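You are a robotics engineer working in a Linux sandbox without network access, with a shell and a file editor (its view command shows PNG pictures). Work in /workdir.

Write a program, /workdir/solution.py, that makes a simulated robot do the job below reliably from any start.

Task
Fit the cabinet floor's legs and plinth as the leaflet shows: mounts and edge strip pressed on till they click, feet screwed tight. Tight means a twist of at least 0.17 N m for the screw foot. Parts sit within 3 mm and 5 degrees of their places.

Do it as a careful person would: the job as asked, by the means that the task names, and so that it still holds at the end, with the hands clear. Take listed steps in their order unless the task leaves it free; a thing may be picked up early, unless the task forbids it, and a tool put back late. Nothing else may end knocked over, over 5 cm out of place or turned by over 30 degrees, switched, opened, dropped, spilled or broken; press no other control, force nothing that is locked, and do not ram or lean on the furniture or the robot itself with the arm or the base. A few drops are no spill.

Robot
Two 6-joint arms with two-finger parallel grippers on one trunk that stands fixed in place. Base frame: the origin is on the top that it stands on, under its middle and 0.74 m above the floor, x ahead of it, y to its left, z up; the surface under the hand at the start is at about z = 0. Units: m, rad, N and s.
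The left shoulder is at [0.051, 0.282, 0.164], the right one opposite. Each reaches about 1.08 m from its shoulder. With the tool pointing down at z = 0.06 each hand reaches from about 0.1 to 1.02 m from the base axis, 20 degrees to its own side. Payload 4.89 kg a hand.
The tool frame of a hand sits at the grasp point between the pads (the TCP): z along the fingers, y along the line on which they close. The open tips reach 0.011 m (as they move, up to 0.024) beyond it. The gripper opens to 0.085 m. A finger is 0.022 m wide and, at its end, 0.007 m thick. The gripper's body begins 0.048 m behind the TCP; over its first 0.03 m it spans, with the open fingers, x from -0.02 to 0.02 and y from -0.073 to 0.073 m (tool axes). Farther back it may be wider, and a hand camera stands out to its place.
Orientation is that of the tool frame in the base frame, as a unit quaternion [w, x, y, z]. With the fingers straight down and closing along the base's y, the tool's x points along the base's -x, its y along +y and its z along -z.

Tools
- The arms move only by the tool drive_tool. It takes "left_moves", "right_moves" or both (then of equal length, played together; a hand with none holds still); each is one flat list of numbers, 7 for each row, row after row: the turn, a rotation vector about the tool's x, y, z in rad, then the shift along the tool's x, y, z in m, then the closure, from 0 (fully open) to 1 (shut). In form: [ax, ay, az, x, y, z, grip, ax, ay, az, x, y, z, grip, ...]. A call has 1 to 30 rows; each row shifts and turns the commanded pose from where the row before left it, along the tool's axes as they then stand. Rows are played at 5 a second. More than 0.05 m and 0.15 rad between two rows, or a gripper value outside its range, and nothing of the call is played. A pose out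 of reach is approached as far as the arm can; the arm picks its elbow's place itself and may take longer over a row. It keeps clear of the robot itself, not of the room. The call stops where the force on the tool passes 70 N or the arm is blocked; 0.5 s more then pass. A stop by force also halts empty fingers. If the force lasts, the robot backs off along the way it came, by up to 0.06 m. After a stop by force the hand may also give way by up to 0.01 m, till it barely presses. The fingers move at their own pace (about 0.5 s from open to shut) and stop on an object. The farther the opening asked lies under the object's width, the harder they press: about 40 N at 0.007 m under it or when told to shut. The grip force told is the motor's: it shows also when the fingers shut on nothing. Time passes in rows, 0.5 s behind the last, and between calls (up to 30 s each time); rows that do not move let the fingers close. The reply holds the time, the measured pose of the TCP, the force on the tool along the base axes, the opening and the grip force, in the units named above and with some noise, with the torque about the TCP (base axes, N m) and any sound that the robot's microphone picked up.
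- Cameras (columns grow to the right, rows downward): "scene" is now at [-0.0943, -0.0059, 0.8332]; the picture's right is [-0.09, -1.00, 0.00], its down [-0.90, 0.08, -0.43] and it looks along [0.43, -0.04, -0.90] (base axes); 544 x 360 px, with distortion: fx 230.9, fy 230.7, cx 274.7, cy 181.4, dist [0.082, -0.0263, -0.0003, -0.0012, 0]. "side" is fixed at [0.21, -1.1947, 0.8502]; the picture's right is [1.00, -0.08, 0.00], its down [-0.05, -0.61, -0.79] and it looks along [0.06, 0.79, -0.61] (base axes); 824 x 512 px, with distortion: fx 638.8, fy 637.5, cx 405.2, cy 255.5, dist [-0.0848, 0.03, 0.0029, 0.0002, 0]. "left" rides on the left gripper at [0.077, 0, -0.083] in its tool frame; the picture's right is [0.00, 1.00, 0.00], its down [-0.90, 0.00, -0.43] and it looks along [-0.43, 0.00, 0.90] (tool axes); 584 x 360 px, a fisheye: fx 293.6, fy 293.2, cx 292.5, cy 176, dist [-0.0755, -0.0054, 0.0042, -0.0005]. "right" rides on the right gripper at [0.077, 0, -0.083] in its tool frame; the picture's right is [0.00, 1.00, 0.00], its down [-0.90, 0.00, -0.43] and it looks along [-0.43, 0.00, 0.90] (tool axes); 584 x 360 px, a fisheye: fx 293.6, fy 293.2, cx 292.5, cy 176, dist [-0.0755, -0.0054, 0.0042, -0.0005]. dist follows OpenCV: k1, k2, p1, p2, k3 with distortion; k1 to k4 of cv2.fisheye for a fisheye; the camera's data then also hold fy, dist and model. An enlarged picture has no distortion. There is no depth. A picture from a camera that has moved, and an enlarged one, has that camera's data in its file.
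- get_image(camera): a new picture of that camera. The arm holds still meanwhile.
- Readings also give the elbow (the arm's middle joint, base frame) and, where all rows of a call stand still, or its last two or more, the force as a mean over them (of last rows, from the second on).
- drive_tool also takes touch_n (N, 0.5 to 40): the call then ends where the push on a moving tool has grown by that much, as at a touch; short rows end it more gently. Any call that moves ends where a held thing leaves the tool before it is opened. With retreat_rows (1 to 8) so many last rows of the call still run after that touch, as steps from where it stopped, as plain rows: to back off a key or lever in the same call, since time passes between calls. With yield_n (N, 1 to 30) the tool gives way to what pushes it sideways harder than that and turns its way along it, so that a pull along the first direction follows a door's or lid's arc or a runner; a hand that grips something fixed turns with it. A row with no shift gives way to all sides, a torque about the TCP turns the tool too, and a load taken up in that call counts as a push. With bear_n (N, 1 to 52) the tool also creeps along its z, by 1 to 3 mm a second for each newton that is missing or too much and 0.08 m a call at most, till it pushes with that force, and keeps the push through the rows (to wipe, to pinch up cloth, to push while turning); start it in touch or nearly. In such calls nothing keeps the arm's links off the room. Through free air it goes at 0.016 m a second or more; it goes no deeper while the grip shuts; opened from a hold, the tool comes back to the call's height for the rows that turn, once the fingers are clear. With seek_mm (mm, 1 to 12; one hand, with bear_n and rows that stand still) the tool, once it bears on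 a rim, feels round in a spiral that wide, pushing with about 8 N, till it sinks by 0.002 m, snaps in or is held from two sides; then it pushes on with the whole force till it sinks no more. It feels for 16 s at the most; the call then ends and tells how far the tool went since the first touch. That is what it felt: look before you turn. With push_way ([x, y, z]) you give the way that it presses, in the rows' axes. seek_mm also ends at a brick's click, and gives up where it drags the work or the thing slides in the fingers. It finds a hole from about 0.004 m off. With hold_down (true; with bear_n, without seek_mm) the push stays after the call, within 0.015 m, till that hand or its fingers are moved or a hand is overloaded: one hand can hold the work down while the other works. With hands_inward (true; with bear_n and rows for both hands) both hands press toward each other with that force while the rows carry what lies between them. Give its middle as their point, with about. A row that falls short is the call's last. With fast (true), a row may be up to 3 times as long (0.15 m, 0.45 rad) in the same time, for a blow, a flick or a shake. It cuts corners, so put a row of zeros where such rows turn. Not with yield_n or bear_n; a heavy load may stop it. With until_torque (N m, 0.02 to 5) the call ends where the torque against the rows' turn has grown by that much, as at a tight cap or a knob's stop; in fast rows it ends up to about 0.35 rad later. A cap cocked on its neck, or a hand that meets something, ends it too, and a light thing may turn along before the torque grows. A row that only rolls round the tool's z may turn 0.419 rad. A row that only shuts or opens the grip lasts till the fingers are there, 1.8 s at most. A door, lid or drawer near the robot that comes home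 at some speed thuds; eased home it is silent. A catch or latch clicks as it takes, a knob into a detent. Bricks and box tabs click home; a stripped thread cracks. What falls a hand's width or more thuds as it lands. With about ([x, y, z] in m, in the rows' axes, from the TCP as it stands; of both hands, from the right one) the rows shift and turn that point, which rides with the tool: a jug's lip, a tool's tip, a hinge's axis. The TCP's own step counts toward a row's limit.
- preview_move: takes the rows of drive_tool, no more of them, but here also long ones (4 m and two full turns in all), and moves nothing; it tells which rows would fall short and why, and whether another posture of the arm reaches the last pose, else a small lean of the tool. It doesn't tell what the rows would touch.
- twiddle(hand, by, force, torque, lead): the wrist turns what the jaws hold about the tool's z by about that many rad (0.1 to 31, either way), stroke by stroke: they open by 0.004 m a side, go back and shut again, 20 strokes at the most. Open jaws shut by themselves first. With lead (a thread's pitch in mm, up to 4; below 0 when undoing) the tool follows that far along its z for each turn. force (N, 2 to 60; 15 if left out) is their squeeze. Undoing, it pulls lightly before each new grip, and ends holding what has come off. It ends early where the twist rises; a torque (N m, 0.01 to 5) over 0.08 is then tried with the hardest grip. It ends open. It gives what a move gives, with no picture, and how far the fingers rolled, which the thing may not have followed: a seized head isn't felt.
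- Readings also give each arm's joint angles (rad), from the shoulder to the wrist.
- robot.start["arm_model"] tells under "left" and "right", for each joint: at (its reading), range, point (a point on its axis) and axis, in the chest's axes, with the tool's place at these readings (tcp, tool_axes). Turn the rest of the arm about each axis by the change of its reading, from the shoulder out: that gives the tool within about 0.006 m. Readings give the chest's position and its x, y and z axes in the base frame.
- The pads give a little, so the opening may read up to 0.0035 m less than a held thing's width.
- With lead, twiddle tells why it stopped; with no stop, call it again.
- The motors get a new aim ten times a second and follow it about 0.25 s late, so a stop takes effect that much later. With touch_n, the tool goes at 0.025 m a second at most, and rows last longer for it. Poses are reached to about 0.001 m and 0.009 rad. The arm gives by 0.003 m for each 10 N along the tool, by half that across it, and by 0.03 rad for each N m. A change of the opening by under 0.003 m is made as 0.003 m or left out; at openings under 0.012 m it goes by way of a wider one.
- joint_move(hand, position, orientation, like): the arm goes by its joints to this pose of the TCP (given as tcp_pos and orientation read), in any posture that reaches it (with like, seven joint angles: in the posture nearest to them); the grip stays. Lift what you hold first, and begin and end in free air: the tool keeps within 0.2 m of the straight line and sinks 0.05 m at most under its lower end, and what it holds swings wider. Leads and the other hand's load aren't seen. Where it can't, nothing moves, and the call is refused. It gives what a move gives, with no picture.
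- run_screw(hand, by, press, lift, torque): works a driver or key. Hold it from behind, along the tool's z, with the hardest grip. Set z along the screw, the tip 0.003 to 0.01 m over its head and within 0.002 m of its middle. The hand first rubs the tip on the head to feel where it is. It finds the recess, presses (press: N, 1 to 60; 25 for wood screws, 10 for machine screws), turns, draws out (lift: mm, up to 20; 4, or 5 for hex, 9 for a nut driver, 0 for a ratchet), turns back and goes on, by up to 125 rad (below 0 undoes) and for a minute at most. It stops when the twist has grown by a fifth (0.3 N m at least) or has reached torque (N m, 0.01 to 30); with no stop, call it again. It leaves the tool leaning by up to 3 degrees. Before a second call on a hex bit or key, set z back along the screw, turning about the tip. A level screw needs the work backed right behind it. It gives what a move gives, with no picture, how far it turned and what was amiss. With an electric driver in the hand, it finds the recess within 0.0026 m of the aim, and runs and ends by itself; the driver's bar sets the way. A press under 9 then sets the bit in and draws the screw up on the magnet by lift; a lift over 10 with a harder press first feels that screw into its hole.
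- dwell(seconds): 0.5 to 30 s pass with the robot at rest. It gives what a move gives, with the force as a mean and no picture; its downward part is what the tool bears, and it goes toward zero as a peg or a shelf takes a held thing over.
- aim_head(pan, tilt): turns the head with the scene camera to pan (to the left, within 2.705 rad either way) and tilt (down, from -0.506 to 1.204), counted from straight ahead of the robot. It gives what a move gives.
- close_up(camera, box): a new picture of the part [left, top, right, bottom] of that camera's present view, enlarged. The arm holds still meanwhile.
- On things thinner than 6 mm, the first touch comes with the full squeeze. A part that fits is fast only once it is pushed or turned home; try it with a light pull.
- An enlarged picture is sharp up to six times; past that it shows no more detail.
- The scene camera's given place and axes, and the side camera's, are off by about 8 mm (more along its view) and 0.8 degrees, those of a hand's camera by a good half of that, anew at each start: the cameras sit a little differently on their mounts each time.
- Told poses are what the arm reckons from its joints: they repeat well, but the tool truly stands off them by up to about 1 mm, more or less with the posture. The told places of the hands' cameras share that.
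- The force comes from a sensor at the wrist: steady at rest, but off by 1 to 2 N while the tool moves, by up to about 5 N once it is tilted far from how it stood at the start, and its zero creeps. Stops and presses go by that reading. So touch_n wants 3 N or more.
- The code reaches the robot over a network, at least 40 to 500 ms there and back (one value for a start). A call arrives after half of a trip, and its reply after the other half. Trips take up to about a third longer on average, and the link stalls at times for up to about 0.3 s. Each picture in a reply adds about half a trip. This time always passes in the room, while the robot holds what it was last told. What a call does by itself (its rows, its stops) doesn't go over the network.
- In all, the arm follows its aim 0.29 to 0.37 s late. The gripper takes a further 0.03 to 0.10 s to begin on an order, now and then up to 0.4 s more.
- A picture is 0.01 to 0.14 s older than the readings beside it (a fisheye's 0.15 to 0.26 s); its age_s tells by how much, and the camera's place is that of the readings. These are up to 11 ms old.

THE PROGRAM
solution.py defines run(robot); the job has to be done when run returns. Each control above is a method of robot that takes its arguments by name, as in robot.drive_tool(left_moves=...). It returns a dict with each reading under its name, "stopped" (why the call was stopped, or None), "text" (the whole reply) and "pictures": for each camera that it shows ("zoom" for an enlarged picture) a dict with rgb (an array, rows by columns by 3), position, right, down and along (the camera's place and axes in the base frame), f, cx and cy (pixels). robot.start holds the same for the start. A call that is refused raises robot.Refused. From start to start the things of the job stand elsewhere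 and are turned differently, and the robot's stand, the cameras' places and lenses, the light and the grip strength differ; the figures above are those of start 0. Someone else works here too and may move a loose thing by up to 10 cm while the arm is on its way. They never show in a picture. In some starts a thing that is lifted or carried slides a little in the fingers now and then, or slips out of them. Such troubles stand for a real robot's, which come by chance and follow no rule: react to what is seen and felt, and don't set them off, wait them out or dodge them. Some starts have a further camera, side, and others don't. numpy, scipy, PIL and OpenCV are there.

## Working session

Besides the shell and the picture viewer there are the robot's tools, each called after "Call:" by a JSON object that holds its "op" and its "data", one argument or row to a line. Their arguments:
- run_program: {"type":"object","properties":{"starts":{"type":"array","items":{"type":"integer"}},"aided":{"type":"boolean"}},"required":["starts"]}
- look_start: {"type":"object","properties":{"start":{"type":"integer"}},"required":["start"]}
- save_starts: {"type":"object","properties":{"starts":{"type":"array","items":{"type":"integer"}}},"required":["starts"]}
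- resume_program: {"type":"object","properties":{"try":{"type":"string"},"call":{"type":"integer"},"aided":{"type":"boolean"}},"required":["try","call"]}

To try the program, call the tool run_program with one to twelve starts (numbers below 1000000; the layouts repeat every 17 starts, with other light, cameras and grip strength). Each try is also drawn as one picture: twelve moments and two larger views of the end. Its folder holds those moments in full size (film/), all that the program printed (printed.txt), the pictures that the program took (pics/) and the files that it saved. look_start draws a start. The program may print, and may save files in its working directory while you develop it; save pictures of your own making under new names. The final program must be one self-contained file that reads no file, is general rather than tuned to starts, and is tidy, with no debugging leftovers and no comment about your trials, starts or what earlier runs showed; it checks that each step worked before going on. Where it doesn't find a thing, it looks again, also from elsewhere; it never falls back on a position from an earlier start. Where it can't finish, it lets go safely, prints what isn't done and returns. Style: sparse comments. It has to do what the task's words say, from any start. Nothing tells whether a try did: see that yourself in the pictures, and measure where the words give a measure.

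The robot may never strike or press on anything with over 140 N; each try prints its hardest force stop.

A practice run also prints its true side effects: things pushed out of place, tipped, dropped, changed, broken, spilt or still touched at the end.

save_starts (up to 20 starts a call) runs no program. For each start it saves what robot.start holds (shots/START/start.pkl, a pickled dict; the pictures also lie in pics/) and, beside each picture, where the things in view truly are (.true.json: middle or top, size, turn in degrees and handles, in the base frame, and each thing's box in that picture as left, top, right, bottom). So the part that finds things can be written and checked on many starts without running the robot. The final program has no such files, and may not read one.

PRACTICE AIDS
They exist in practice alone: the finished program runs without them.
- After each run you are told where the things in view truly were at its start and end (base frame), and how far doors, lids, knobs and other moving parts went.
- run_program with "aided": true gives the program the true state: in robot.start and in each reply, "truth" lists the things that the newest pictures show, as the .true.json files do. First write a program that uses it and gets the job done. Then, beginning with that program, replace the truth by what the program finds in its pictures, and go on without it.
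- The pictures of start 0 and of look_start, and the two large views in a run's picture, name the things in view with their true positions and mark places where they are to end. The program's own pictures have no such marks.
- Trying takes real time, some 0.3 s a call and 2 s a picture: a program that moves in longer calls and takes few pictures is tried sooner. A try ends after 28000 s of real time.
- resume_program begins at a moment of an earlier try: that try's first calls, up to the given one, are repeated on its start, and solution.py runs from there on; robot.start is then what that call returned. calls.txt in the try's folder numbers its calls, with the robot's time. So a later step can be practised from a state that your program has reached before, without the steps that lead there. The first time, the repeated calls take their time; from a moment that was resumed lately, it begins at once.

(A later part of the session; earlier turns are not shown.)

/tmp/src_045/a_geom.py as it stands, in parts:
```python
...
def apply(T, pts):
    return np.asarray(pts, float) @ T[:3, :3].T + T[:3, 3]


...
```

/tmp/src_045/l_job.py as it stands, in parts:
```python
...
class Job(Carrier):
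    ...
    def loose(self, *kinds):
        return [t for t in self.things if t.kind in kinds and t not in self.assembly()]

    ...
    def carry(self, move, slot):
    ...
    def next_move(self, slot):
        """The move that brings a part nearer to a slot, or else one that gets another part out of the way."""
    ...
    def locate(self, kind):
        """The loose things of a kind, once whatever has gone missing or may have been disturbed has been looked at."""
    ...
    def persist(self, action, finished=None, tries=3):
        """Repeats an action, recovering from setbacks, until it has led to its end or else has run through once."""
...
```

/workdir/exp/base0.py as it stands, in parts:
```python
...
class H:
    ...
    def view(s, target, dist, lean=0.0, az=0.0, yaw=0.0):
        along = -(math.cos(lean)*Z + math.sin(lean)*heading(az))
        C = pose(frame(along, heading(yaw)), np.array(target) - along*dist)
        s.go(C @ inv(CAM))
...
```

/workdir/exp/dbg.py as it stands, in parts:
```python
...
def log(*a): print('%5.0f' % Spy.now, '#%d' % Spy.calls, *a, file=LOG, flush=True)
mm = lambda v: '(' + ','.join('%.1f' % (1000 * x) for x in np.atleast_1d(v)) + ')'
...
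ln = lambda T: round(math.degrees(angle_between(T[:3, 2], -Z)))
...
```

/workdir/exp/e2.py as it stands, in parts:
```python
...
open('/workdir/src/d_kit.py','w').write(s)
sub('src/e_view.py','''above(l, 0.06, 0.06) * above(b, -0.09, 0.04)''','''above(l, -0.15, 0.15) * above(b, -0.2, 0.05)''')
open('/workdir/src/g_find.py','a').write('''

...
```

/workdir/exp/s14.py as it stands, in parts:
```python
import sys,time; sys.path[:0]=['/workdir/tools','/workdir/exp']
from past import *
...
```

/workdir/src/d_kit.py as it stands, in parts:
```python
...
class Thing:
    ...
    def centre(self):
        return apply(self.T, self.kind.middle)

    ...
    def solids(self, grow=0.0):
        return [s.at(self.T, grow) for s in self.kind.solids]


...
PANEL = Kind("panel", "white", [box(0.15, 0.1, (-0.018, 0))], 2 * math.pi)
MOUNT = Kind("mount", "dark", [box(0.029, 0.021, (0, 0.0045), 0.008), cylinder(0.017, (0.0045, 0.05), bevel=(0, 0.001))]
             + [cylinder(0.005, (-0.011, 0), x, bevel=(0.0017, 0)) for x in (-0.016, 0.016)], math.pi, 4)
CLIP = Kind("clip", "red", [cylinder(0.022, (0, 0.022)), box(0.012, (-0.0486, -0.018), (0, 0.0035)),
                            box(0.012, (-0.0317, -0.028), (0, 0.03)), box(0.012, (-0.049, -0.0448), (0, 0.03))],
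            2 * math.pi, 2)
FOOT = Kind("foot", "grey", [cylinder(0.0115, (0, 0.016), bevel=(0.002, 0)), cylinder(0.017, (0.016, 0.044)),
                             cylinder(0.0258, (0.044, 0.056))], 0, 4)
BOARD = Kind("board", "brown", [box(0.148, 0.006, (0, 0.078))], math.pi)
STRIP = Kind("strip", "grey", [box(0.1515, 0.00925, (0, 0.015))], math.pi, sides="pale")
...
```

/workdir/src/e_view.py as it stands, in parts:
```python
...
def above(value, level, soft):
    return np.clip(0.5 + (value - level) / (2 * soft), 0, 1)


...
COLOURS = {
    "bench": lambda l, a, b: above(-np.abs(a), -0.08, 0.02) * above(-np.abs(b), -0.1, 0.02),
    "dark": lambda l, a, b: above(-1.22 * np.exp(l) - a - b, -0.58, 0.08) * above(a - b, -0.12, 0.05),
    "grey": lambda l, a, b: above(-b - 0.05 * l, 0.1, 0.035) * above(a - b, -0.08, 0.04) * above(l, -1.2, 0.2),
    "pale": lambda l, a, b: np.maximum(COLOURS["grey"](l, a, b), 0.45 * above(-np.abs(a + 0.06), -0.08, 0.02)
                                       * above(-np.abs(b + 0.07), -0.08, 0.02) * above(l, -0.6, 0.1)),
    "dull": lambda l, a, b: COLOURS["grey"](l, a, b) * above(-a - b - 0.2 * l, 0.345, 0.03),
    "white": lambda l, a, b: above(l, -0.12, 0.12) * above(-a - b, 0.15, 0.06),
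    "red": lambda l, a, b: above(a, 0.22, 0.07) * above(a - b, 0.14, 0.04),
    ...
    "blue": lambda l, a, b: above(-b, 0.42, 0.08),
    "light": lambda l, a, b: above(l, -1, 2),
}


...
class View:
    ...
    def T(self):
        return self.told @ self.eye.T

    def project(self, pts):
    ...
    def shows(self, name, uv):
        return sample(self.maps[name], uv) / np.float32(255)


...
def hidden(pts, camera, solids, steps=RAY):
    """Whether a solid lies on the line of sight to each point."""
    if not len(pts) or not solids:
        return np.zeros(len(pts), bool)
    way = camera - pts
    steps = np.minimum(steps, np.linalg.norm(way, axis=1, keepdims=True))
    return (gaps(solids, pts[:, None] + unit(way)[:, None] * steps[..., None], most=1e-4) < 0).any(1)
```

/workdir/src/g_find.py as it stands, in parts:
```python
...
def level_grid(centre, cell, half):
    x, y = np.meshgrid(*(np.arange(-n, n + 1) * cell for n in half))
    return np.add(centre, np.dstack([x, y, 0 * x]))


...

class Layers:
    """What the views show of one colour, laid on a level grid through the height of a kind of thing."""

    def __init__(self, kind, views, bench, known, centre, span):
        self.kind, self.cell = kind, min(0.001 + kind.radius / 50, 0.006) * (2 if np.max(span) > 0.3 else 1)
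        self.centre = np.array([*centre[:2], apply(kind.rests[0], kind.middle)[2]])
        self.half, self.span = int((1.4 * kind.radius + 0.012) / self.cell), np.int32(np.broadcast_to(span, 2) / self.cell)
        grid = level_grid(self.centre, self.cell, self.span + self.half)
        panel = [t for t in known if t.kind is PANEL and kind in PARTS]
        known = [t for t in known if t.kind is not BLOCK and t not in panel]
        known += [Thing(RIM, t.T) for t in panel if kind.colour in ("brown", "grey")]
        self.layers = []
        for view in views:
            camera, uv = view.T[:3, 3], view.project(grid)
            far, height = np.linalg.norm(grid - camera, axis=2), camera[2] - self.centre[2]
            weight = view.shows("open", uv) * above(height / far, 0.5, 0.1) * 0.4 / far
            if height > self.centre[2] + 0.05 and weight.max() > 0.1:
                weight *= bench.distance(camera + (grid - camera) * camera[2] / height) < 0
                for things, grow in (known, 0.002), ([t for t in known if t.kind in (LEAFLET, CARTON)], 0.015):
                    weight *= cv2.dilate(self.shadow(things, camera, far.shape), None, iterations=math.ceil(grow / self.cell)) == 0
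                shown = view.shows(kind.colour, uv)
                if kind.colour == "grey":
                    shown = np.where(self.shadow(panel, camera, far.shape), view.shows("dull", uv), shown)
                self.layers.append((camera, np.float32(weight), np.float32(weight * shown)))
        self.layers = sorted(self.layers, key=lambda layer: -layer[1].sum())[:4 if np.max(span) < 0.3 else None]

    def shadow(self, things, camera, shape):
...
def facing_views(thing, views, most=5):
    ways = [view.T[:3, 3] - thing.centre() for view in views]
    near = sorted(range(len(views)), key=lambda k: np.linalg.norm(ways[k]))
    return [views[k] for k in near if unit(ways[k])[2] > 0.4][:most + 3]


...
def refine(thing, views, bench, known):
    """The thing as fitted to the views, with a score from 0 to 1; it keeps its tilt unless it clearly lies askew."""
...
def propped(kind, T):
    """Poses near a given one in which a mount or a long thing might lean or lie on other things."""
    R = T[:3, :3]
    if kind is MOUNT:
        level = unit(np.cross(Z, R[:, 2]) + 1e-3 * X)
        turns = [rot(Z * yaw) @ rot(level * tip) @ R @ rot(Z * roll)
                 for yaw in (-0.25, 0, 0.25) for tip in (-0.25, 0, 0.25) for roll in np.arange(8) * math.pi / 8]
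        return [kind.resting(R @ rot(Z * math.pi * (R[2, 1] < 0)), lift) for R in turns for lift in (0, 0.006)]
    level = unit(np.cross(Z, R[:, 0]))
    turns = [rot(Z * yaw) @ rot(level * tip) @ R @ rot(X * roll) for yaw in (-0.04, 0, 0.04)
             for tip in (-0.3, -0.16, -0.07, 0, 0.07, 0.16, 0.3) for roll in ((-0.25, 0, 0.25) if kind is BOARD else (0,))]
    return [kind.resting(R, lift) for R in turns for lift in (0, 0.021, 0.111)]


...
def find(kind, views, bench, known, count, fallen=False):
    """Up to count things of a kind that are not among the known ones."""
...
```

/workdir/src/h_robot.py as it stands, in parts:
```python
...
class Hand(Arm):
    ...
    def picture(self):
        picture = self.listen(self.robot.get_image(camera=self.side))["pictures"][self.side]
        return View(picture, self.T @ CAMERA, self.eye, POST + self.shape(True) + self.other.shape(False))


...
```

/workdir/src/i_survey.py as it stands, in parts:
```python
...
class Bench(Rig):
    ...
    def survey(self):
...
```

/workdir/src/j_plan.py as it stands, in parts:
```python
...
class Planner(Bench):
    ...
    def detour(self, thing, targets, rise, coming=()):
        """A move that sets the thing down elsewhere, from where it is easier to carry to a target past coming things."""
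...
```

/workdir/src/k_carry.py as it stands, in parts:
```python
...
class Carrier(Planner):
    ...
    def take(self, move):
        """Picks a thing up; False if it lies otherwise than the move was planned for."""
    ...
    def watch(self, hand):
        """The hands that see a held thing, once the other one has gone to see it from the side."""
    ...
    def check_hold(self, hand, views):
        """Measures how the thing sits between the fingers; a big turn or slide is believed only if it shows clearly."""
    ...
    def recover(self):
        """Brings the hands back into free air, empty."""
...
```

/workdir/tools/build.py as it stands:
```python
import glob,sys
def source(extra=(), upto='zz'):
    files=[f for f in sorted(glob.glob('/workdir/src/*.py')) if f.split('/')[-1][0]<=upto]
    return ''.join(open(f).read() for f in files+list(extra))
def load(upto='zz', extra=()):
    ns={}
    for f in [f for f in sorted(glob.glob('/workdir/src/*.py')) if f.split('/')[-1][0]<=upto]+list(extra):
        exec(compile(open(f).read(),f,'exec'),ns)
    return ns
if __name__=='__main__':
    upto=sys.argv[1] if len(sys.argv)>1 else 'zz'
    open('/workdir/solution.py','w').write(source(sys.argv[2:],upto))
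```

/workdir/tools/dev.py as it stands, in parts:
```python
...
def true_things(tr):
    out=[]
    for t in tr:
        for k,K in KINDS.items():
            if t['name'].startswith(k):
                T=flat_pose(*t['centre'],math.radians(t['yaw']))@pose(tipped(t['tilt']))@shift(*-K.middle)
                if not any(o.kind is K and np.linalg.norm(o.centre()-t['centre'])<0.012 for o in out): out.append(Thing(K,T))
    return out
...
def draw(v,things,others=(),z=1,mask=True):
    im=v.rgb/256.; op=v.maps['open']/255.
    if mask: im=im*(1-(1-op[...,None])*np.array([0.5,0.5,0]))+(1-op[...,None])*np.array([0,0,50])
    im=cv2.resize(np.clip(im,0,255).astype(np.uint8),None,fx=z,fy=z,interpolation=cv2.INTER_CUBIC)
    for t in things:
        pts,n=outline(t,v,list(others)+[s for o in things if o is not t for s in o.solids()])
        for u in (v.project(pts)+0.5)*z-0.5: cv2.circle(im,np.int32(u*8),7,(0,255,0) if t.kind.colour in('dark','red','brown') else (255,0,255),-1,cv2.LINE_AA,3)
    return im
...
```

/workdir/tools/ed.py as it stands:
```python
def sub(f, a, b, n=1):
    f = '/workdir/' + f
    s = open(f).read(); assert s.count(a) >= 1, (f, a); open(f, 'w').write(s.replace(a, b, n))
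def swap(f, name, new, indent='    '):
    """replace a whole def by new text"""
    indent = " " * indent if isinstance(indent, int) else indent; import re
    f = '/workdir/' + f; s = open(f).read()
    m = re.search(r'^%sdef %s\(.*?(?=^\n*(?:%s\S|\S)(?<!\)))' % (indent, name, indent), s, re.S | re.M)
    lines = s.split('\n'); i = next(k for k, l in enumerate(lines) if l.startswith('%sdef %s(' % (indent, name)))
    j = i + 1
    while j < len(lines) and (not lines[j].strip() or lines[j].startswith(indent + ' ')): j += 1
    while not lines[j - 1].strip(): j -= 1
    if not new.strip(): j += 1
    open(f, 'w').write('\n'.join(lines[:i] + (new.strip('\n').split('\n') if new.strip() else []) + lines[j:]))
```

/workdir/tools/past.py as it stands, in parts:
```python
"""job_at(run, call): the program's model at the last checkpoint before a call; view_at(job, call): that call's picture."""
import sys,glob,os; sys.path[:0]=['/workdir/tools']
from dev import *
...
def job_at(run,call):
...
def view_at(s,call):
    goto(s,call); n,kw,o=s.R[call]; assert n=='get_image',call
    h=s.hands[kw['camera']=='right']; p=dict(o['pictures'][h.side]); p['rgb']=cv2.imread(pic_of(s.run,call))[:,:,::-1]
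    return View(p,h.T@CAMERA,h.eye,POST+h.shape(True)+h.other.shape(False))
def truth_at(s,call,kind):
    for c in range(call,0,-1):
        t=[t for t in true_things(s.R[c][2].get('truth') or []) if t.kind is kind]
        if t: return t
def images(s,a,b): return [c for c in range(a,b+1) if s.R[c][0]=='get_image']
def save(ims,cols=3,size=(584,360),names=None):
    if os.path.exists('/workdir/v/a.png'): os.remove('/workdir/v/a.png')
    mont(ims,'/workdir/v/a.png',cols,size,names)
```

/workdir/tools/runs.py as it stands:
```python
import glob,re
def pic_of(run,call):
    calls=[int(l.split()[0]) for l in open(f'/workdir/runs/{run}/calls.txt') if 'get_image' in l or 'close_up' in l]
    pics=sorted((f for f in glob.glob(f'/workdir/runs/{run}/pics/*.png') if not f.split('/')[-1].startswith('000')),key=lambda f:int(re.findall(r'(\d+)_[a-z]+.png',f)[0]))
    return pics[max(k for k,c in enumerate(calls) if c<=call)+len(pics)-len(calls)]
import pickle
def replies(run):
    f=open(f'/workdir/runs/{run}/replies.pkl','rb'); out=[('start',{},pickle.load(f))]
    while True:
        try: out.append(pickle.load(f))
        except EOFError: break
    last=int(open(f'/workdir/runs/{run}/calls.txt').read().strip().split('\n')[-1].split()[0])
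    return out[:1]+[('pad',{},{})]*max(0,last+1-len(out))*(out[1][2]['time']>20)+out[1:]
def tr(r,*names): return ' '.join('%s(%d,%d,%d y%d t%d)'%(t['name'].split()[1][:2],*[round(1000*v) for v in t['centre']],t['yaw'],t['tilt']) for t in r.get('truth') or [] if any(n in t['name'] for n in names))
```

```bash
cd /workdir && cat > exp/s15.py <<'EOF'
import sys,time; sys.path[:0]=['/workdir/tools','/workdir/exp']
from past import *
np.set_printoptions(precision=2,suppress=True,linewidth=170)
s=job_at('046_start71',566); cs=images(s,569,589); print(cs)
V=[view_at(s,c) for c in cs]; t=truth_at(s,cs[-1],STRIP)[0]; print('true',1000*t.centre(),t.T[:3,:3])
known=[k for k in s.things if k.kind is not STRIP]
for n in 1,3,8:
    t0=time.time(); f=find(STRIP,V[:n],s.top,known,1,True)
    print(n,[('%.2f'%x.score,1000*(x.centre()-t.centre()),x.T[:3,2]) for x in f],'%.1fs'%(time.time()-t0))
x=refine(t,facing_views(t,V),s.top,known); print(x.score,x.backing)
W=facing_views(t,V)[:3]
save([draw(v,[t]) for v in W]+[v.maps['dull'][...,None].repeat(3,2) for v in W]+[v.maps['grey'][...,None].repeat(3,2) for v in W])
EOF
OMP_NUM_THREADS=1 python exp/s15.py
```

```text
[571, 574, 577, 579, 581, 583, 585, 587, 589]
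true [ 346. -259.   31.] [[ 0.37 -0.88  0.3 ]
 [ 0.93  0.35 -0.12]
 [ 0.    0.33  0.95]]
1 [('0.58', array([-43.12, -84.58, -23.43]), array([-0.,  0.,  1.]))] 2.0s
3 [('0.60', array([ 0.27, -0.71, -0.52]), array([ 0.92, -0.38,  0.01]))] 4.2s
8 [('0.52', array([ 4.09, -2.45, -7.57]), array([ 0.9 , -0.43, -0.  ]))] 7.7s
0.55239126889602 0.7172413793103448
```

View /workdir/v/a.png

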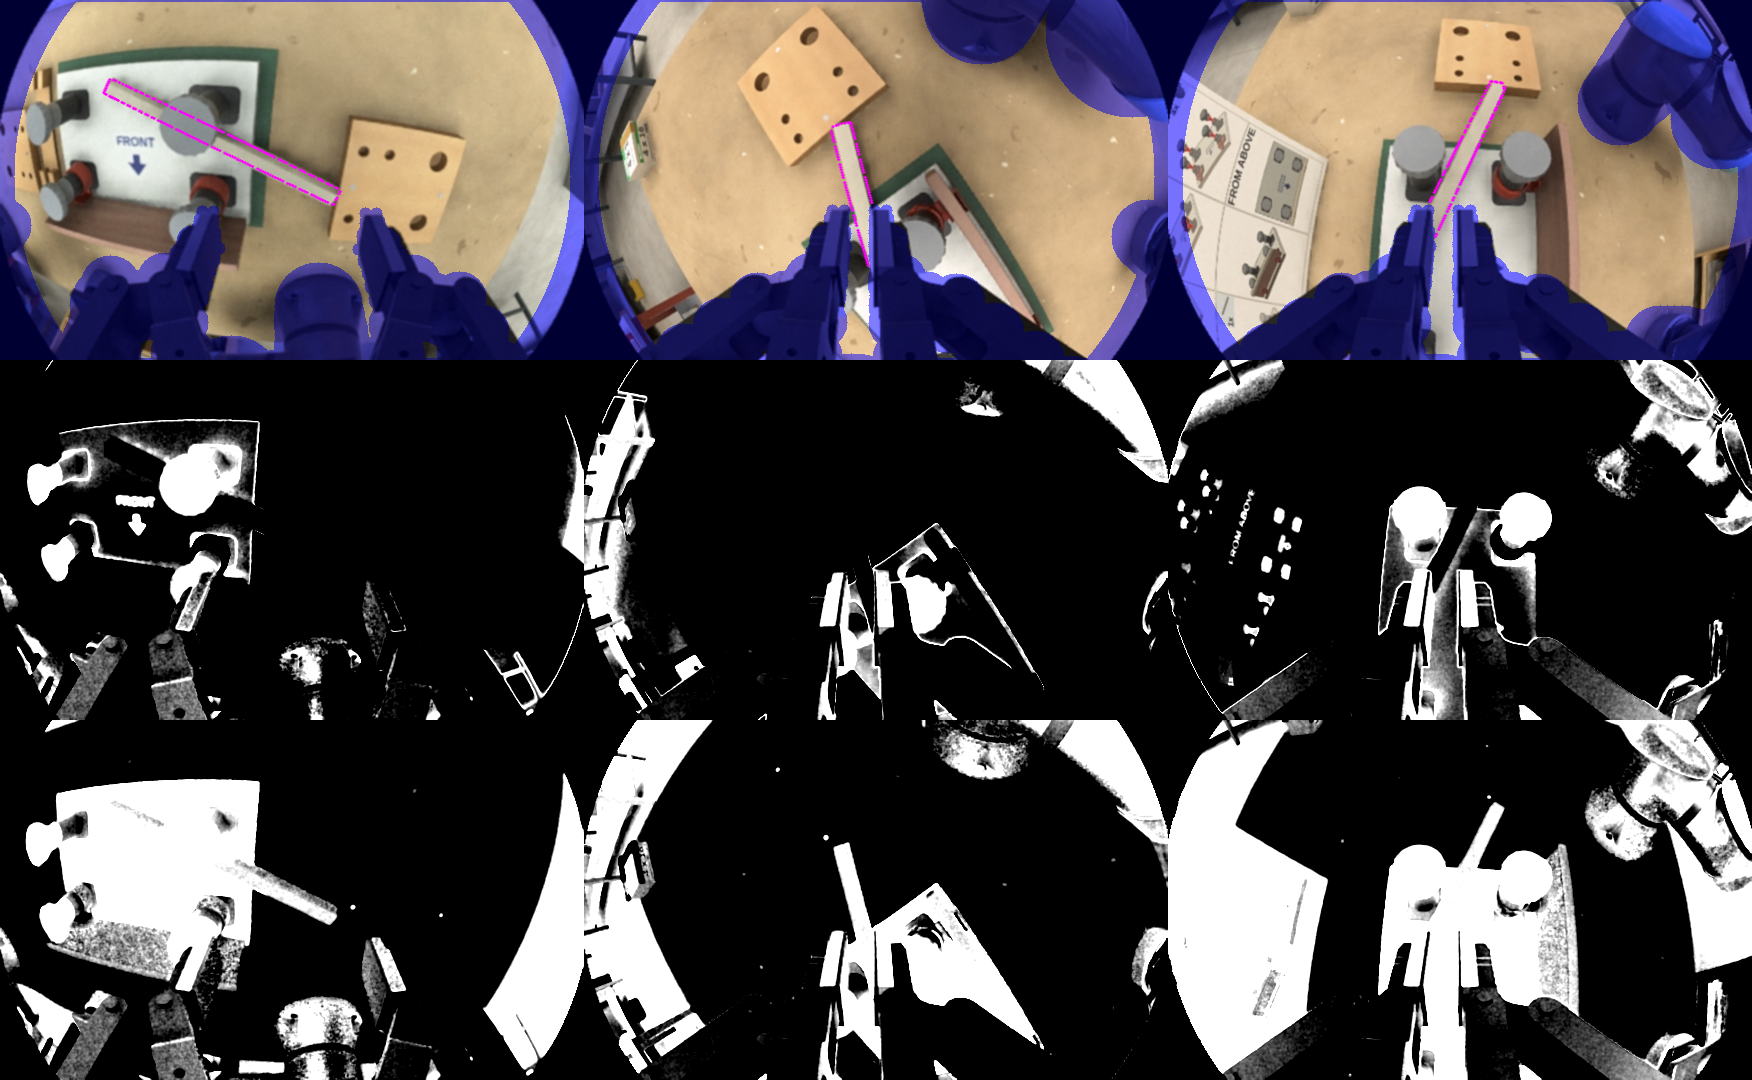

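```bash
cd /workdir && cat > exp/s16.py <<'EOF'
import sys,time; sys.path[:0]=['/workdir/tools','/workdir/exp']
from past import *
np.set_printoptions(precision=2,suppress=True,linewidth=170)
COLOURS['A']=lambda l,a,b:above(a,0,0.5); COLOURS['B']=lambda l,a,b:above(b,0,0.5)
def stats(V,t,pts,others):
    out=[]
    for v in V:
        P=apply(t.T,pts); uv=v.project(P); ok=(v.shows('open',uv)>0.99)&~hidden(P+0.002*Z,v.T[:3,3],others)&(np.linalg.norm(P-v.T[:3,3],axis=1)<0.5)
        out+=list(np.column_stack([4*v.shows('light',uv)-3,v.shows('A',uv)-0.5,v.shows('B',uv)-0.5])[ok])
    o=np.array(out)
    if not len(o): return 'none'
    q=lambda x:'%.2f/%.2f/%.2f'%tuple(np.quantile(x,[0.05,0.5,0.95]))
    return 'l %s a %s b %s a+b %s +.2l %s'%(q(o[:,0]),q(o[:,1]),q(o[:,2]),q(o[:,1]+o[:,2]),q(o[:,1]+o[:,2]+0.2*o[:,0]))
for run,a,b in [('046_start71',569,589)]+[('046_start%d'%n,1,36) for n in (68,69,70,72,73,74,75)]+[('041_start%d'%n,1,36) for n in (44,45,47)]:
    s=job_at(run,a); cs=images(s,a,b); V=[view_at(s,c) for c in cs]; tr=true_things([t for c in cs for t in s.R[c][2].get('truth') or []])
    t=[x for x in tr if x.kind is STRIP][0]; P=[x for x in tr if x.kind is PANEL][0]; oth=lambda k:[so for x in tr if x is not k for so in x.solids()]
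    print(run,'strip',stats(V,t,level_grid((0,0,0.015 if a==1 else 0.012),0.004,(35,1)).reshape(-1,3),oth(t)))
    print('            panel',stats(V,P,level_grid((0,0,0),0.01,(14,9)).reshape(-1,3),oth(P)))
EOF
OMP_NUM_THREADS=1 python exp/s16.py
```

```text
046_start71 strip l -0.04/0.23/0.29 a -0.12/-0.11/-0.09 b -0.19/-0.15/-0.12 a+b -0.31/-0.26/-0.21 +.2l -0.27/-0.21/-0.19
            panel l -0.25/0.31/0.50 a -0.15/-0.14/-0.13 b -0.26/-0.23/-0.19 a+b -0.40/-0.37/-0.32 +.2l -0.38/-0.31/-0.27
046_start68 strip l 0.23/0.37/0.44 a -0.13/-0.12/-0.10 b -0.21/-0.16/-0.15 a+b -0.32/-0.27/-0.25 +.2l -0.25/-0.21/-0.18
            panel l 0.26/0.40/0.55 a -0.15/-0.15/-0.13 b -0.24/-0.23/-0.22 a+b -0.38/-0.37/-0.36 +.2l -0.32/-0.29/-0.26
046_start69 strip l 0.23/0.33/0.45 a -0.14/-0.13/-0.11 b -0.24/-0.19/-0.17 a+b -0.38/-0.32/-0.29 +.2l -0.33/-0.25/-0.22
            panel l 0.31/0.45/0.58 a -0.15/-0.14/-0.14 b -0.25/-0.23/-0.21 a+b -0.39/-0.37/-0.35 +.2l -0.32/-0.28/-0.25
046_start70 strip l 0.22/0.29/0.37 a -0.21/-0.20/-0.14 b -0.29/-0.24/-0.19 a+b -0.49/-0.40/-0.34 +.2l -0.43/-0.35/-0.28
            panel l 0.28/0.40/0.58 a -0.21/-0.16/-0.14 b -0.30/-0.25/-0.21 a+b -0.50/-0.42/-0.36 +.2l -0.43/-0.34/-0.26
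046_start72 strip l 0.09/0.37/0.45 a -0.13/-0.12/-0.10 b -0.19/-0.17/-0.15 a+b -0.31/-0.29/-0.25 +.2l -0.28/-0.21/-0.19
            panel l 0.33/0.47/0.69 a -0.15/-0.15/-0.14 b -0.25/-0.23/-0.22 a+b -0.40/-0.38/-0.37 +.2l -0.32/-0.29/-0.24
046_start73 strip l 0.23/0.28/0.36 a -0.21/-0.14/-0.14 b -0.28/-0.26/-0.22 a+b -0.48/-0.41/-0.36 +.2l -0.43/-0.35/-0.30
            panel l 0.15/0.26/0.44 a -0.20/-0.15/-0.14 b -0.28/-0.27/-0.26 a+b -0.48/-0.42/-0.39 +.2l -0.44/-0.36/-0.32
046_start74 strip l -0.51/0.25/0.37 a -0.12/-0.11/-0.10 b -0.22/-0.15/-0.14 a+b -0.33/-0.26/-0.24 +.2l -0.35/-0.22/-0.18
            panel l 0.20/0.37/0.56 a -0.15/-0.12/-0.11 b -0.26/-0.25/-0.22 a+b -0.38/-0.36/-0.34 +.2l -0.32/-0.29/-0.25
046_start75 strip l 0.12/0.29/0.37 a -0.14/-0.13/-0.10 b -0.27/-0.21/-0.15 a+b -0.40/-0.35/-0.25 +.2l -0.36/-0.28/-0.19
            panel l 0.22/0.37/0.65 a -0.15/-0.14/-0.13 b -0.27/-0.26/-0.22 a+b -0.41/-0.40/-0.36 +.2l -0.36/-0.32/-0.25
041_start44 strip l 0.34/0.37/0.44 a -0.13/-0.12/-0.10 b -0.20/-0.16/-0.15 a+b -0.34/-0.28/-0.25 +.2l -0.27/-0.20/-0.18
            panel l 0.23/0.45/0.59 a -0.15/-0.14/-0.13 b -0.23/-0.23/-0.21 a+b -0.37/-0.36/-0.34 +.2l -0.32/-0.27/-0.24
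041_start45 strip l 0.26/0.36/0.47 a -0.16/-0.13/-0.11 b -0.27/-0.19/-0.15 a+b -0.43/-0.32/-0.27 +.2l -0.37/-0.24/-0.19
            panel l 0.14/0.31/0.45 a -0.16/-0.15/-0.13 b -0.28/-0.27/-0.23 a+b -0.44/-0.41/-0.38 +.2l -0.40/-0.35/-0.30
041_start47 strip l 0.25/0.37/0.44 a -0.14/-0.12/-0.10 b -0.19/-0.17/-0.15 a+b -0.33/-0.30/-0.26 +.2l -0.26/-0.22/-0.20
            panel l 0.34/0.50/0.65 a -0.17/-0.16/-0.14 b -0.28/-0.26/-0.23 a+b -0.45/-0.42/-0.38 +.2l -0.37/-0.32/-0.28
```

```bash
cd /workdir && cat > /tmp/e55.py <<'EOF'
import sys; sys.path[:0]=['/workdir/tools']
from ed import *
f='src/e_view.py'
sub(f,'''    "dull": lambda l, a, b: COLOURS["grey"](l, a, b) * above(-a - b - 0.2 * l, 0.345, 0.03),
''','')
sub(f,'''    "light": lambda l, a, b: above(l, -1, 2),
''','''    "light": lambda l, a, b: above(l, -1, 2),
    "warmth": lambda l, a, b: above(a + b + 0.2 * l, -0.3, 0.5),
''')
f='src/g_find.py'
sub(f,'''                if kind.colour == "grey":
                    shown = np.where(self.shadow(panel, camera, far.shape), view.shows("dull", uv), shown)
''','''                if panel and kind.colour == "grey":
                    shown *= np.where(self.shadow(panel, camera, far.shape), stands_out(kind, panel[0], view, uv), 1)
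''')
sub(f,'''class Layers:''','''def stands_out(kind, panel, view, uv):
    """Tells a grey thing from the white panel under it: the strip is warmer in tone, a foot is colder."""
    top = view.project(apply(panel.T, level_grid((0, 0, 0), 0.01, (14, 9))))
    tones = view.shows("warmth", top)[view.shows("white", top) * view.shows("open", top) > 0.9]
    lead = view.shows("warmth", uv) - np.median(tones) if len(tones) else 0
    return above(lead, 0.045, 0.025) if kind is STRIP else above(-lead, 0.07, 0.03)


class Layers:''')
sub('exp/s15.py',"v.maps['dull']","np.uint8(255*stands_out(STRIP,s.panel,v,np.dstack(np.meshgrid(np.arange(584),np.arange(360)))))")
EOF
python /tmp/e55.py; OMP_NUM_THREADS=1 python exp/s15.py; cat > exp/s17.py <<'EOF'
import sys,time; sys.path[:0]=['/workdir/tools','/workdir/exp']
from past import *
np.set_printoptions(precision=2,suppress=True,linewidth=170)
s=job_at('046_start75',903); cs=images(s,904,950); t=min(truth_at(s,cs[0],FOOT),key=lambda t:np.linalg.norm(t.centre()-(0.4,-0.1,0.05)))
V=[view_at(s,c) for c in cs if np.linalg.norm(s.R[c][2]['pictures'][s.R[c][1]['camera']]['position']-t.centre())<0.36]; print('true',1000*t.centre(),len(V))
known=[k for k in s.things if k.kind is not FOOT or np.linalg.norm(k.centre()-(0.289,-0.288,0.03))>0.02]
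for n in 1,3,8:
    t0=time.time(); f=find(FOOT,V[:n],s.top,known,1,True)
    print(n,[('%.2f'%x.score,1000*(x.centre()-t.centre()),x.T[:3,2]) for x in f],'%.1fs'%(time.time()-t0))
EOF
OMP_NUM_THREADS=1 python exp/s17.py
```

```text
[571, 574, 577, 579, 581, 583, 585, 587, 589]
true [ 346. -259.   31.] [[ 0.37 -0.88  0.3 ]
 [ 0.93  0.35 -0.12]
 [ 0.    0.33  0.95]]
1 [('0.79', array([ -3.4 ,   2.39, -12.84]), array([0.02, 0.07, 1.  ]))] 2.3s
3 [('0.79', array([ 0.32, -0.91,  0.36]), array([-0.01, -0.  ,  1.  ]))] 6.0s
8 [('0.78', array([-0.09, -0.1 , -1.67]), array([ 0.92, -0.38,  0.01]))] 6.1s
0.7307340583075648 0.7172413793103448
true [400. -99.  49.] 8
1 [('0.86', array([-0.54, -0.31,  2.16]), array([-0., -0.,  1.]))] 0.2s
3 [('0.79', array([ 0.05, -0.79,  0.92]), array([ 0., -0.,  1.]))] 0.7s
8 [('0.79', array([ 0.05, -0.79,  0.92]), array([ 0., -0.,  1.]))] 1.0s
```

```bash
cd /workdir && python - <<'EOF'
import sys; sys.path[:0]=['/workdir/tools']
from ed import *
sub('src/g_find.py',"for roll in ((-0.25, 0, 0.25) if kind is BOARD else (0,))]","for roll in (-0.25, 0, 0.25)]")
EOF
cat > exp/force.py <<'EOF'


# development only: lays parts down in odd ways, to practise picking them up from there
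import random
def work(s):
    s.survey(); rnd = random.Random(int(1e4 * FIRST['left_tcp_pos'][0]))
    for kind, seq in (CLIP, (4, 1)), (CLIP, (4, rnd.choice((2, 3)))), (MOUNT, (0, rnd.choice((3, 4)))), (FOOT, (1, 1)):
        things = [t for t in s.loose(kind) if not hasattr(t, 'used')]
        t = things[rnd.randrange(len(things))]; t.used = True; slot = [k for k in s.slots if k.kind is kind][0]; keep = kind.stable, s.grasps[kind]
        log('XCASE', kind.name, seq)
        try:
            for n, r in enumerate(seq):
                kind.stable = [kind.rests[r]] if kind is not FOOT else [FOOT.rests[1]] + FOOT.stable[3:]
                if kind is FOOT and n: s.grasps[FOOT] = keep[1][2:]
                for _ in range(2):
                    m = s.detour(t, [], 0.1); log('XFORCE', r, m and (m.hand.side, m.width, ln(t.T @ m.grasp), ln(m.target @ m.grasp), mm(m.target[:3, 3])))
                    if not m or s.carry(m, slot): break
            kind.stable, s.grasps[kind] = keep; hide = [x for x in s.loose(kind) if x is not t]; _l = s.loose
            s.loose = lambda *k: [x for x in _l(*k) if x not in hide or len(k) > 1]
            for _ in range(5):
                m = s.next_move(slot)
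                if not m: break
                if m.final:
                    if s.take(m): s.check_hold(m.hand, [h.picture() for h in s.watch(m.hand)]); log('XGOOD'); s.recover(); break
                else: s.carry(m, slot)
        except Setback as e: log('XBAD', e); s.persist(lambda: s.locate(kind))
        kind.stable, s.grasps[kind] = keep; s.__dict__.pop('loose', None)
Job.work = work
EOF
python tools/build.py zz exp/dbg.py exp/force.py
```

```text
(no output)
```

Call:
{"op": "run_program", "data": {
  "starts": [0,1,3,5,7,13],
  "aided": true
}}

```text
start 0: the program ran to its end; ended at 214 s after 84 calls; force stops 0; side effects: pl clip0 is still touched; picture: runs/047_start0/film.png
truly, at the start (base frame, m): cabinet floor panel middle [0.275, -0.049, 0.012], turned -8.0 degrees; plinth clip middle [0.429, 0.306, 0.015], turned -164.0 degrees; plinth clip middle [0.437, -0.383, 0.015], turned -164.0 degrees; plinth board middle [0.34, 0.16, 0.047], turned 0.0 degrees; leg mount middle [0.503, 0.247, 0.02], turned -124.0 degrees; screw foot middle [0.469, 0.4, 0.028], turned 24.0 degrees; leg mount middle [0.172, -0.38, 0.02], turned -93.0 degrees; screw foot middle [0.369, -0.521, 0.028], turned 119.0 degrees; leg mount middle [0.226, 0.416, 0.02], turned -164.0 degrees; screw foot middle [0.329, 0.388, 0.028], turned 80.0 degrees; leg mount middle [0.399, -0.238, 0.032], turned 7.0 degrees; screw foot middle [0.223, -0.479, 0.028], turned 49.0 degrees; plinth edge strip middle [0.272, -0.261, 0.008], turned -170.0 degrees; leaflet middle [0.638, -0.111, 0.133], turned -95.0 degrees; taped screw carton middle [0.71, -0.6, 0.03], turned -98.0 degrees
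truly, at the end (base frame, m): cabinet floor panel middle [0.275, -0.049, 0.012], turned -8.0 degrees; plinth clip middle [0.38, 0.486, 0.115], turned -178.0 degrees; plinth clip middle [0.437, -0.383, 0.015], turned -164.0 degrees; plinth board middle [0.34, 0.16, 0.047], turned 0.0 degrees; leg mount middle [0.503, 0.247, 0.02], turned -124.0 degrees; screw foot middle [0.469, 0.4, 0.028], turned 24.0 degrees; leg mount middle [0.172, -0.38, 0.02], turned -93.0 degrees; screw foot middle [0.369, -0.521, 0.028], turned 119.0 degrees; leg mount middle [0.226, 0.416, 0.02], turned -164.0 degrees; screw foot middle [0.329, 0.388, 0.028], turned 80.0 degrees; leg mount middle [0.399, -0.238, 0.032], turned 7.0 degrees; screw foot middle [0.223, -0.479, 0.028], turned 49.0 degrees; plinth edge strip middle [0.272, -0.261, 0.008], turned -170.0 degrees
wrapfunc(a, 'reshape', shape, order=order)
    return _wrapit(obj, method, *args, **kwds)
    conv = _array_converter(obj)
ValueError: setting an array element with a sequence. The requested array has an inhomogeneous shape after 1 dimensions. The detected shape was (4,) + inhomogeneous part.

start 1: the program ran to its end; ended at 203 s after 84 calls; force stops 0; side effects: pl clip1 is still touched; picture: runs/047_start1/film.png
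truly, at the start (base frame, m): cabinet floor panel middle [0.228, -0.171, 0.012], turned -13.0 degrees; plinth clip middle [0.479, 0.163, 0.015], turned 53.0 degrees; plinth clip middle [0.513, -0.504, 0.015], turned -83.0 degrees; plinth board middle [0.34, 0.06, 0.047], turned 0.0 degrees; leg mount middle [0.344, 0.301, 0.02], turned 1.0 degrees; screw foot middle [0.108, 0.225, 0.028], turned 17.0 degrees; leg mount middle [0.298, -0.362, 0.02], turned 89.0 degrees; screw foot middle [0.192, -0.579, 0.028], turned 51.0 degrees; leg mount middle [0.444, 0.28, 0.02], turned -171.0 degrees; screw foot middle [0.196, 0.158, 0.028], turned 142.0 degrees; leg mount middle [0.195, -0.359, 0.02], turned -73.0 degrees; screw foot middle [0.343, -0.594, 0.028], turned 52.0 degrees; plinth edge strip middle [0.488, -0.268, 0.008], turned -92.0 degrees; leaflet middle [0.633, -0.103, 0.133], turned -89.0 degrees; taped screw carton middle [0.71, -0.7, 0.03], turned -98.0 degrees
truly, at the end (base frame, m): cabinet floor panel middle [0.228, -0.171, 0.012], turned -13.0 degrees; plinth clip middle [0.479, 0.163, 0.015], turned 53.0 degrees; plinth clip middle [0.498, -0.544, 0.116], turned -30.0 degrees; plinth board middle [0.34, 0.06, 0.047], turned 0.0 degrees; leg mount middle [0.344, 0.301, 0.02], turned 1.0 degrees; screw foot middle [0.108, 0.225, 0.028], turned 17.0 degrees; leg mount middle [0.298, -0.362, 0.02], turned 89.0 degrees; screw foot middle [0.192, -0.579, 0.028], turned 51.0 degrees; leg mount middle [0.444, 0.28, 0.02], turned -171.0 degrees; screw foot middle [0.196, 0.158, 0.028], turned 142.0 degrees; leg mount middle [0.195, -0.359, 0.02], turned -73.0 degrees; screw foot middle [0.343, -0.594, 0.028], turned 52.0 degrees; plinth edge strip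 middle [0.488, -0.268, 0.008], turned -92.0 degrees; taped screw carton middle [0.71, -0.7, 0.03], turned -98.0 degrees
wrapfunc(a, 'reshape', shape, order=order)
    return _wrapit(obj, method, *args, **kwds)
    conv = _array_converter(obj)
ValueError: setting an array element with a sequence. The requested array has an inhomogeneous shape after 1 dimensions. The detected shape was (4,) + inhomogeneous part.

start 3: the program ran to its end; ended at 203 s after 84 calls; force stops 0; side effects: pl clip0 is still touched; picture: runs/047_start3/film.png
truly, at the start (base frame, m): cabinet floor panel middle [0.33, -0.15, 0.012], turned -90.0 degrees; plinth clip middle [0.301, 0.325, 0.015], turned -139.0 degrees; plinth clip middle [0.465, -0.544, 0.015], turned 109.0 degrees; plinth board middle [0.34, 0.06, 0.047], turned 0.0 degrees; leg mount middle [0.51, 0.215, 0.02], turned 164.0 degrees; screw foot middle [0.158, 0.271, 0.028], turned 123.0 degrees; leg mount middle [0.204, -0.392, 0.02], turned 107.0 degrees; screw foot middle [0.192, -0.505, 0.028], turned 116.0 degrees; leg mount middle [0.172, 0.176, 0.02], turned 108.0 degrees; screw foot middle [0.421, 0.327, 0.028], turned 90.0 degrees; leg mount middle [0.504, -0.415, 0.02], turned 149.0 degrees; screw foot middle [0.31, -0.657, 0.028], turned 92.0 degrees; plinth edge strip middle [0.34, -0.359, 0.008], turned 0.0 degrees; leaflet middle [0.63, -0.078, 0.133], turned -93.0 degrees; taped screw carton middle [0.71, -0.7, 0.03], turned -98.0 degrees
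truly, at the end (base frame, m): cabinet floor panel middle [0.33, -0.15, 0.012], turned -90.0 degrees; plinth clip middle [0.619, 0.338, 0.116], turned -29.0 degrees; plinth clip middle [0.465, -0.544, 0.015], turned 109.0 degrees; plinth board middle [0.34, 0.06, 0.047], turned 0.0 degrees; leg mount middle [0.51, 0.215, 0.02], turned 164.0 degrees; screw foot middle [0.158, 0.271, 0.028], turned 123.0 degrees; leg mount middle [0.204, -0.392, 0.02], turned 107.0 degrees; screw foot middle [0.192, -0.505, 0.028], turned 116.0 degrees; leg mount middle [0.172, 0.176, 0.02], turned 108.0 degrees; screw foot middle [0.421, 0.327, 0.028], turned 90.0 degrees; leg mount middle [0.504, -0.415, 0.02], turned 149.0 degrees; screw foot middle [0.31, -0.657, 0.028], turned 92.0 degrees; plinth edge strip middle [0.34, -0.359, 0.008], turned 0.0 degrees; leaflet middle [0.63, -0.078, 0.133], turned -93.0 degrees
wrapfunc(a, 'reshape', shape, order=order)
    return _wrapit(obj, method, *args, **kwds)
    conv = _array_converter(obj)
ValueError: setting an array element with a sequence. The requested array has an inhomogeneous shape after 1 dimensions. The detected shape was (4,) + inhomogeneous part.

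start 5: the program ran to its end; ended at 236 s after 86 calls; force stops 0; side effects: pl clip1 is still touched; picture: runs/047_start5/film.png
truly, at the start (base frame, m): cabinet floor panel middle [0.33, 0.05, 0.012], turned -90.0 degrees; plinth clip middle [0.514, 0.324, 0.015], turned -71.0 degrees; plinth clip middle [0.119, -0.241, 0.015], turned -26.0 degrees; plinth board middle [0.34, 0.26, 0.047], turned 0.0 degrees; leg mount middle [0.173, 0.315, 0.02], turned -17.0 degrees; screw foot middle [0.179, 0.501, 0.028], turned -106.0 degrees; leg mount middle [0.47, -0.216, 0.02], turned 149.0 degrees; screw foot middle [0.255, -0.325, 0.036], turned -90.0 degrees; leg mount middle [0.43, 0.443, 0.02], turned 128.0 degrees; screw foot middle [0.137, 0.131, 0.028], turned 163.0 degrees; leg mount middle [0.071, -0.111, 0.02], turned -34.0 degrees; screw foot middle [0.432, -0.387, 0.028], turned 64.0 degrees; plinth edge strip middle [0.261, -0.147, 0.008], turned -5.0 degrees; leaflet middle [0.628, 0.011, 0.133], turned -92.0 degrees
truly, at the end (base frame, m): cabinet floor panel middle [0.33, 0.05, 0.012], turned -90.0 degrees; plinth clip middle [0.514, 0.324, 0.015], turned -71.0 degrees; plinth clip middle [0.32, -0.466, 0.115], turned 1.0 degrees; plinth board middle [0.34, 0.26, 0.047], turned 0.0 degrees; leg mount middle [0.173, 0.315, 0.02], turned -17.0 degrees; screw foot middle [0.179, 0.501, 0.028], turned -106.0 degrees; leg mount middle [0.47, -0.216, 0.02], turned 149.0 degrees; screw foot middle [0.255, -0.325, 0.036], turned -90.0 degrees; leg mount middle [0.43, 0.443, 0.02], turned 128.0 degrees; screw foot middle [0.137, 0.131, 0.028], turned 163.0 degrees; leg mount middle [0.071, -0.111, 0.02], turned -34.0 degrees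; screw foot middle [0.432, -0.387, 0.028], turned 64.0 degrees; plinth edge strip middle [0.261, -0.147, 0.008], turned -5.0 degrees; taped screw carton middle [0.71, -0.5, 0.03], turned -98.0 degrees
wrapfunc(a, 'reshape', shape, order=order)
    return _wrapit(obj, method, *args, **kwds)
    conv = _array_converter(obj)
ValueError: setting an array element with a sequence. The requested array has an inhomogeneous shape after 1 dimensions. The detected shape was (4,) + inhomogeneous part.

start 7: the program ran to its end; ended at 199 s after 75 calls; force stops 0; side effects: pl clip1 is still touched; picture: runs/047_start7/film.png
truly, at the start (base frame, m): cabinet floor panel middle [0.31, -0.11, 0.012], turned -170.0 degrees; plinth clip middle [0.545, 0.216, 0.015], turned 54.0 degrees; plinth clip middle [0.622, -0.477, 0.015], turned -73.0 degrees; plinth board middle [0.34, 0.06, 0.047], turned 0.0 degrees; leg mount middle [0.173, 0.253, 0.02], turned -129.0 degrees; screw foot middle [0.091, 0.105, 0.028], turned 98.0 degrees; leg mount middle [0.445, -0.578, 0.02], turned -4.0 degrees; screw foot middle [0.288, -0.288, 0.031], turned 1.0 degrees; leg mount middle [0.414, 0.138, 0.02], turned -144.0 degrees; screw foot middle [0.294, 0.341, 0.028], turned -86.0 degrees; leg mount middle [0.218, -0.387, 0.027], turned -53.0 degrees; screw foot middle [0.366, -0.595, 0.028], turned 65.0 degrees; plinth edge strip middle [0.34, -0.36, 0.008], turned 0.0 degrees; leaflet middle [0.634, -0.212, 0.133], turned -93.0 degrees; taped screw carton middle [0.71, -0.7, 0.03], turned -98.0 degrees
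truly, at the end (base frame, m): cabinet floor panel middle [0.31, -0.11, 0.012], turned -170.0 degrees; plinth clip middle [0.545, 0.216, 0.015], turned 54.0 degrees; plinth clip middle [0.6, -0.56, 0.094], turned 109.0 degrees; plinth board middle [0.34, 0.06, 0.047], turned 0.0 degrees; leg mount middle [0.173, 0.253, 0.02], turned -129.0 degrees; screw foot middle [0.091, 0.105, 0.028], turned 98.0 degrees; leg mount middle [0.445, -0.578, 0.02], turned -4.0 degrees; screw foot middle [0.288, -0.288, 0.031], turned 1.0 degrees; leg mount middle [0.414, 0.138, 0.02], turned -144.0 degrees; screw foot middle [0.294, 0.341, 0.028], turned -86.0 degrees; leg mount middle [0.218, -0.387, 0.027], turned -53.0 degrees; screw foot middle [0.366, -0.595, 0.028], turned 65.0 degrees; plinth edge strip middle [0.34, -0.36, 0.008], turned 0.0 degrees; taped screw carton middle [0.71, -0.7, 0.03], turned -98.0 degrees; leaflet middle [0.634, -0.212, 0.133], turned -93.0 degrees
wrapfunc(a, 'reshape', shape, order=order)
    return _wrapit(obj, method, *args, **kwds)
    conv = _array_converter(obj)
ValueError: setting an array element with a sequence. The requested array has an inhomogeneous shape after 1 dimensions. The detected shape was (4,) + inhomogeneous part.

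start 13: the program ran to its end; ended at 213 s after 77 calls; force stops 0; side effects: pl clip0 is still touched; picture: runs/047_start13/film.png
truly, at the start (base frame, m): cabinet floor panel middle [0.261, -0.012, 0.012], turned -180.0 degrees; plinth clip middle [0.546, 0.201, 0.015], turned 95.0 degrees; plinth clip middle [0.476, -0.392, 0.015], turned 45.0 degrees; plinth board middle [0.34, 0.16, 0.047], turned 0.0 degrees; leg mount middle [0.527, 0.293, 0.02], turned 38.0 degrees; screw foot middle [0.187, 0.343, 0.028], turned -138.0 degrees; leg mount middle [0.275, -0.521, 0.02], turned -63.0 degrees; screw foot middle [0.178, -0.48, 0.02], turned -39.0 degrees; leg mount middle [0.423, 0.336, 0.02], turned -12.0 degrees; screw foot middle [0.335, 0.405, 0.02], turned 28.0 degrees; leg mount middle [0.183, -0.302, 0.02], turned 138.0 degrees; screw foot middle [0.105, -0.203, 0.028], turned 88.0 degrees; plinth edge strip middle [0.34, -0.26, 0.008], turned 0.0 degrees; taped screw carton middle [0.71, -0.6, 0.03], turned -98.0 degrees; leaflet middle [0.634, -0.12, 0.133], turned -88.0 degrees
truly, at the end (base frame, m): cabinet floor panel middle [0.261, -0.012, 0.012], turned -180.0 degrees; plinth clip middle [0.5, 0.461, 0.095], turned -147.0 degrees; plinth clip middle [0.476, -0.392, 0.015], turned 45.0 degrees; plinth board middle [0.34, 0.16, 0.047], turned 0.0 degrees; leg mount middle [0.527, 0.293, 0.02], turned 38.0 degrees; screw foot middle [0.187, 0.343, 0.028], turned -138.0 degrees; leg mount middle [0.275, -0.521, 0.02], turned -63.0 degrees; screw foot middle [0.178, -0.48, 0.02], turned -39.0 degrees; leg mount middle [0.423, 0.336, 0.02], turned -12.0 degrees; screw foot middle [0.335, 0.405, 0.02], turned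 28.0 degrees; leg mount middle [0.183, -0.302, 0.02], turned 138.0 degrees; screw foot middle [0.105, -0.203, 0.028], turned 88.0 degrees; plinth edge strip middle [0.34, -0.26, 0.008], turned 0.0 degrees; taped screw carton middle [0.71, -0.6, 0.03], turned -98.0 degrees; leaflet middle [0.634, -0.12, 0.133], turned -88.0 degrees
wrapfunc(a, 'reshape', shape, order=order)
    return _wrapit(obj, method, *args, **kwds)
    conv = _array_converter(obj)
ValueError: setting an array element with a sequence. The requested array has an inhomogeneous shape after 1 dimensions. The detected shape was (4,) + inhomogeneous part.
```

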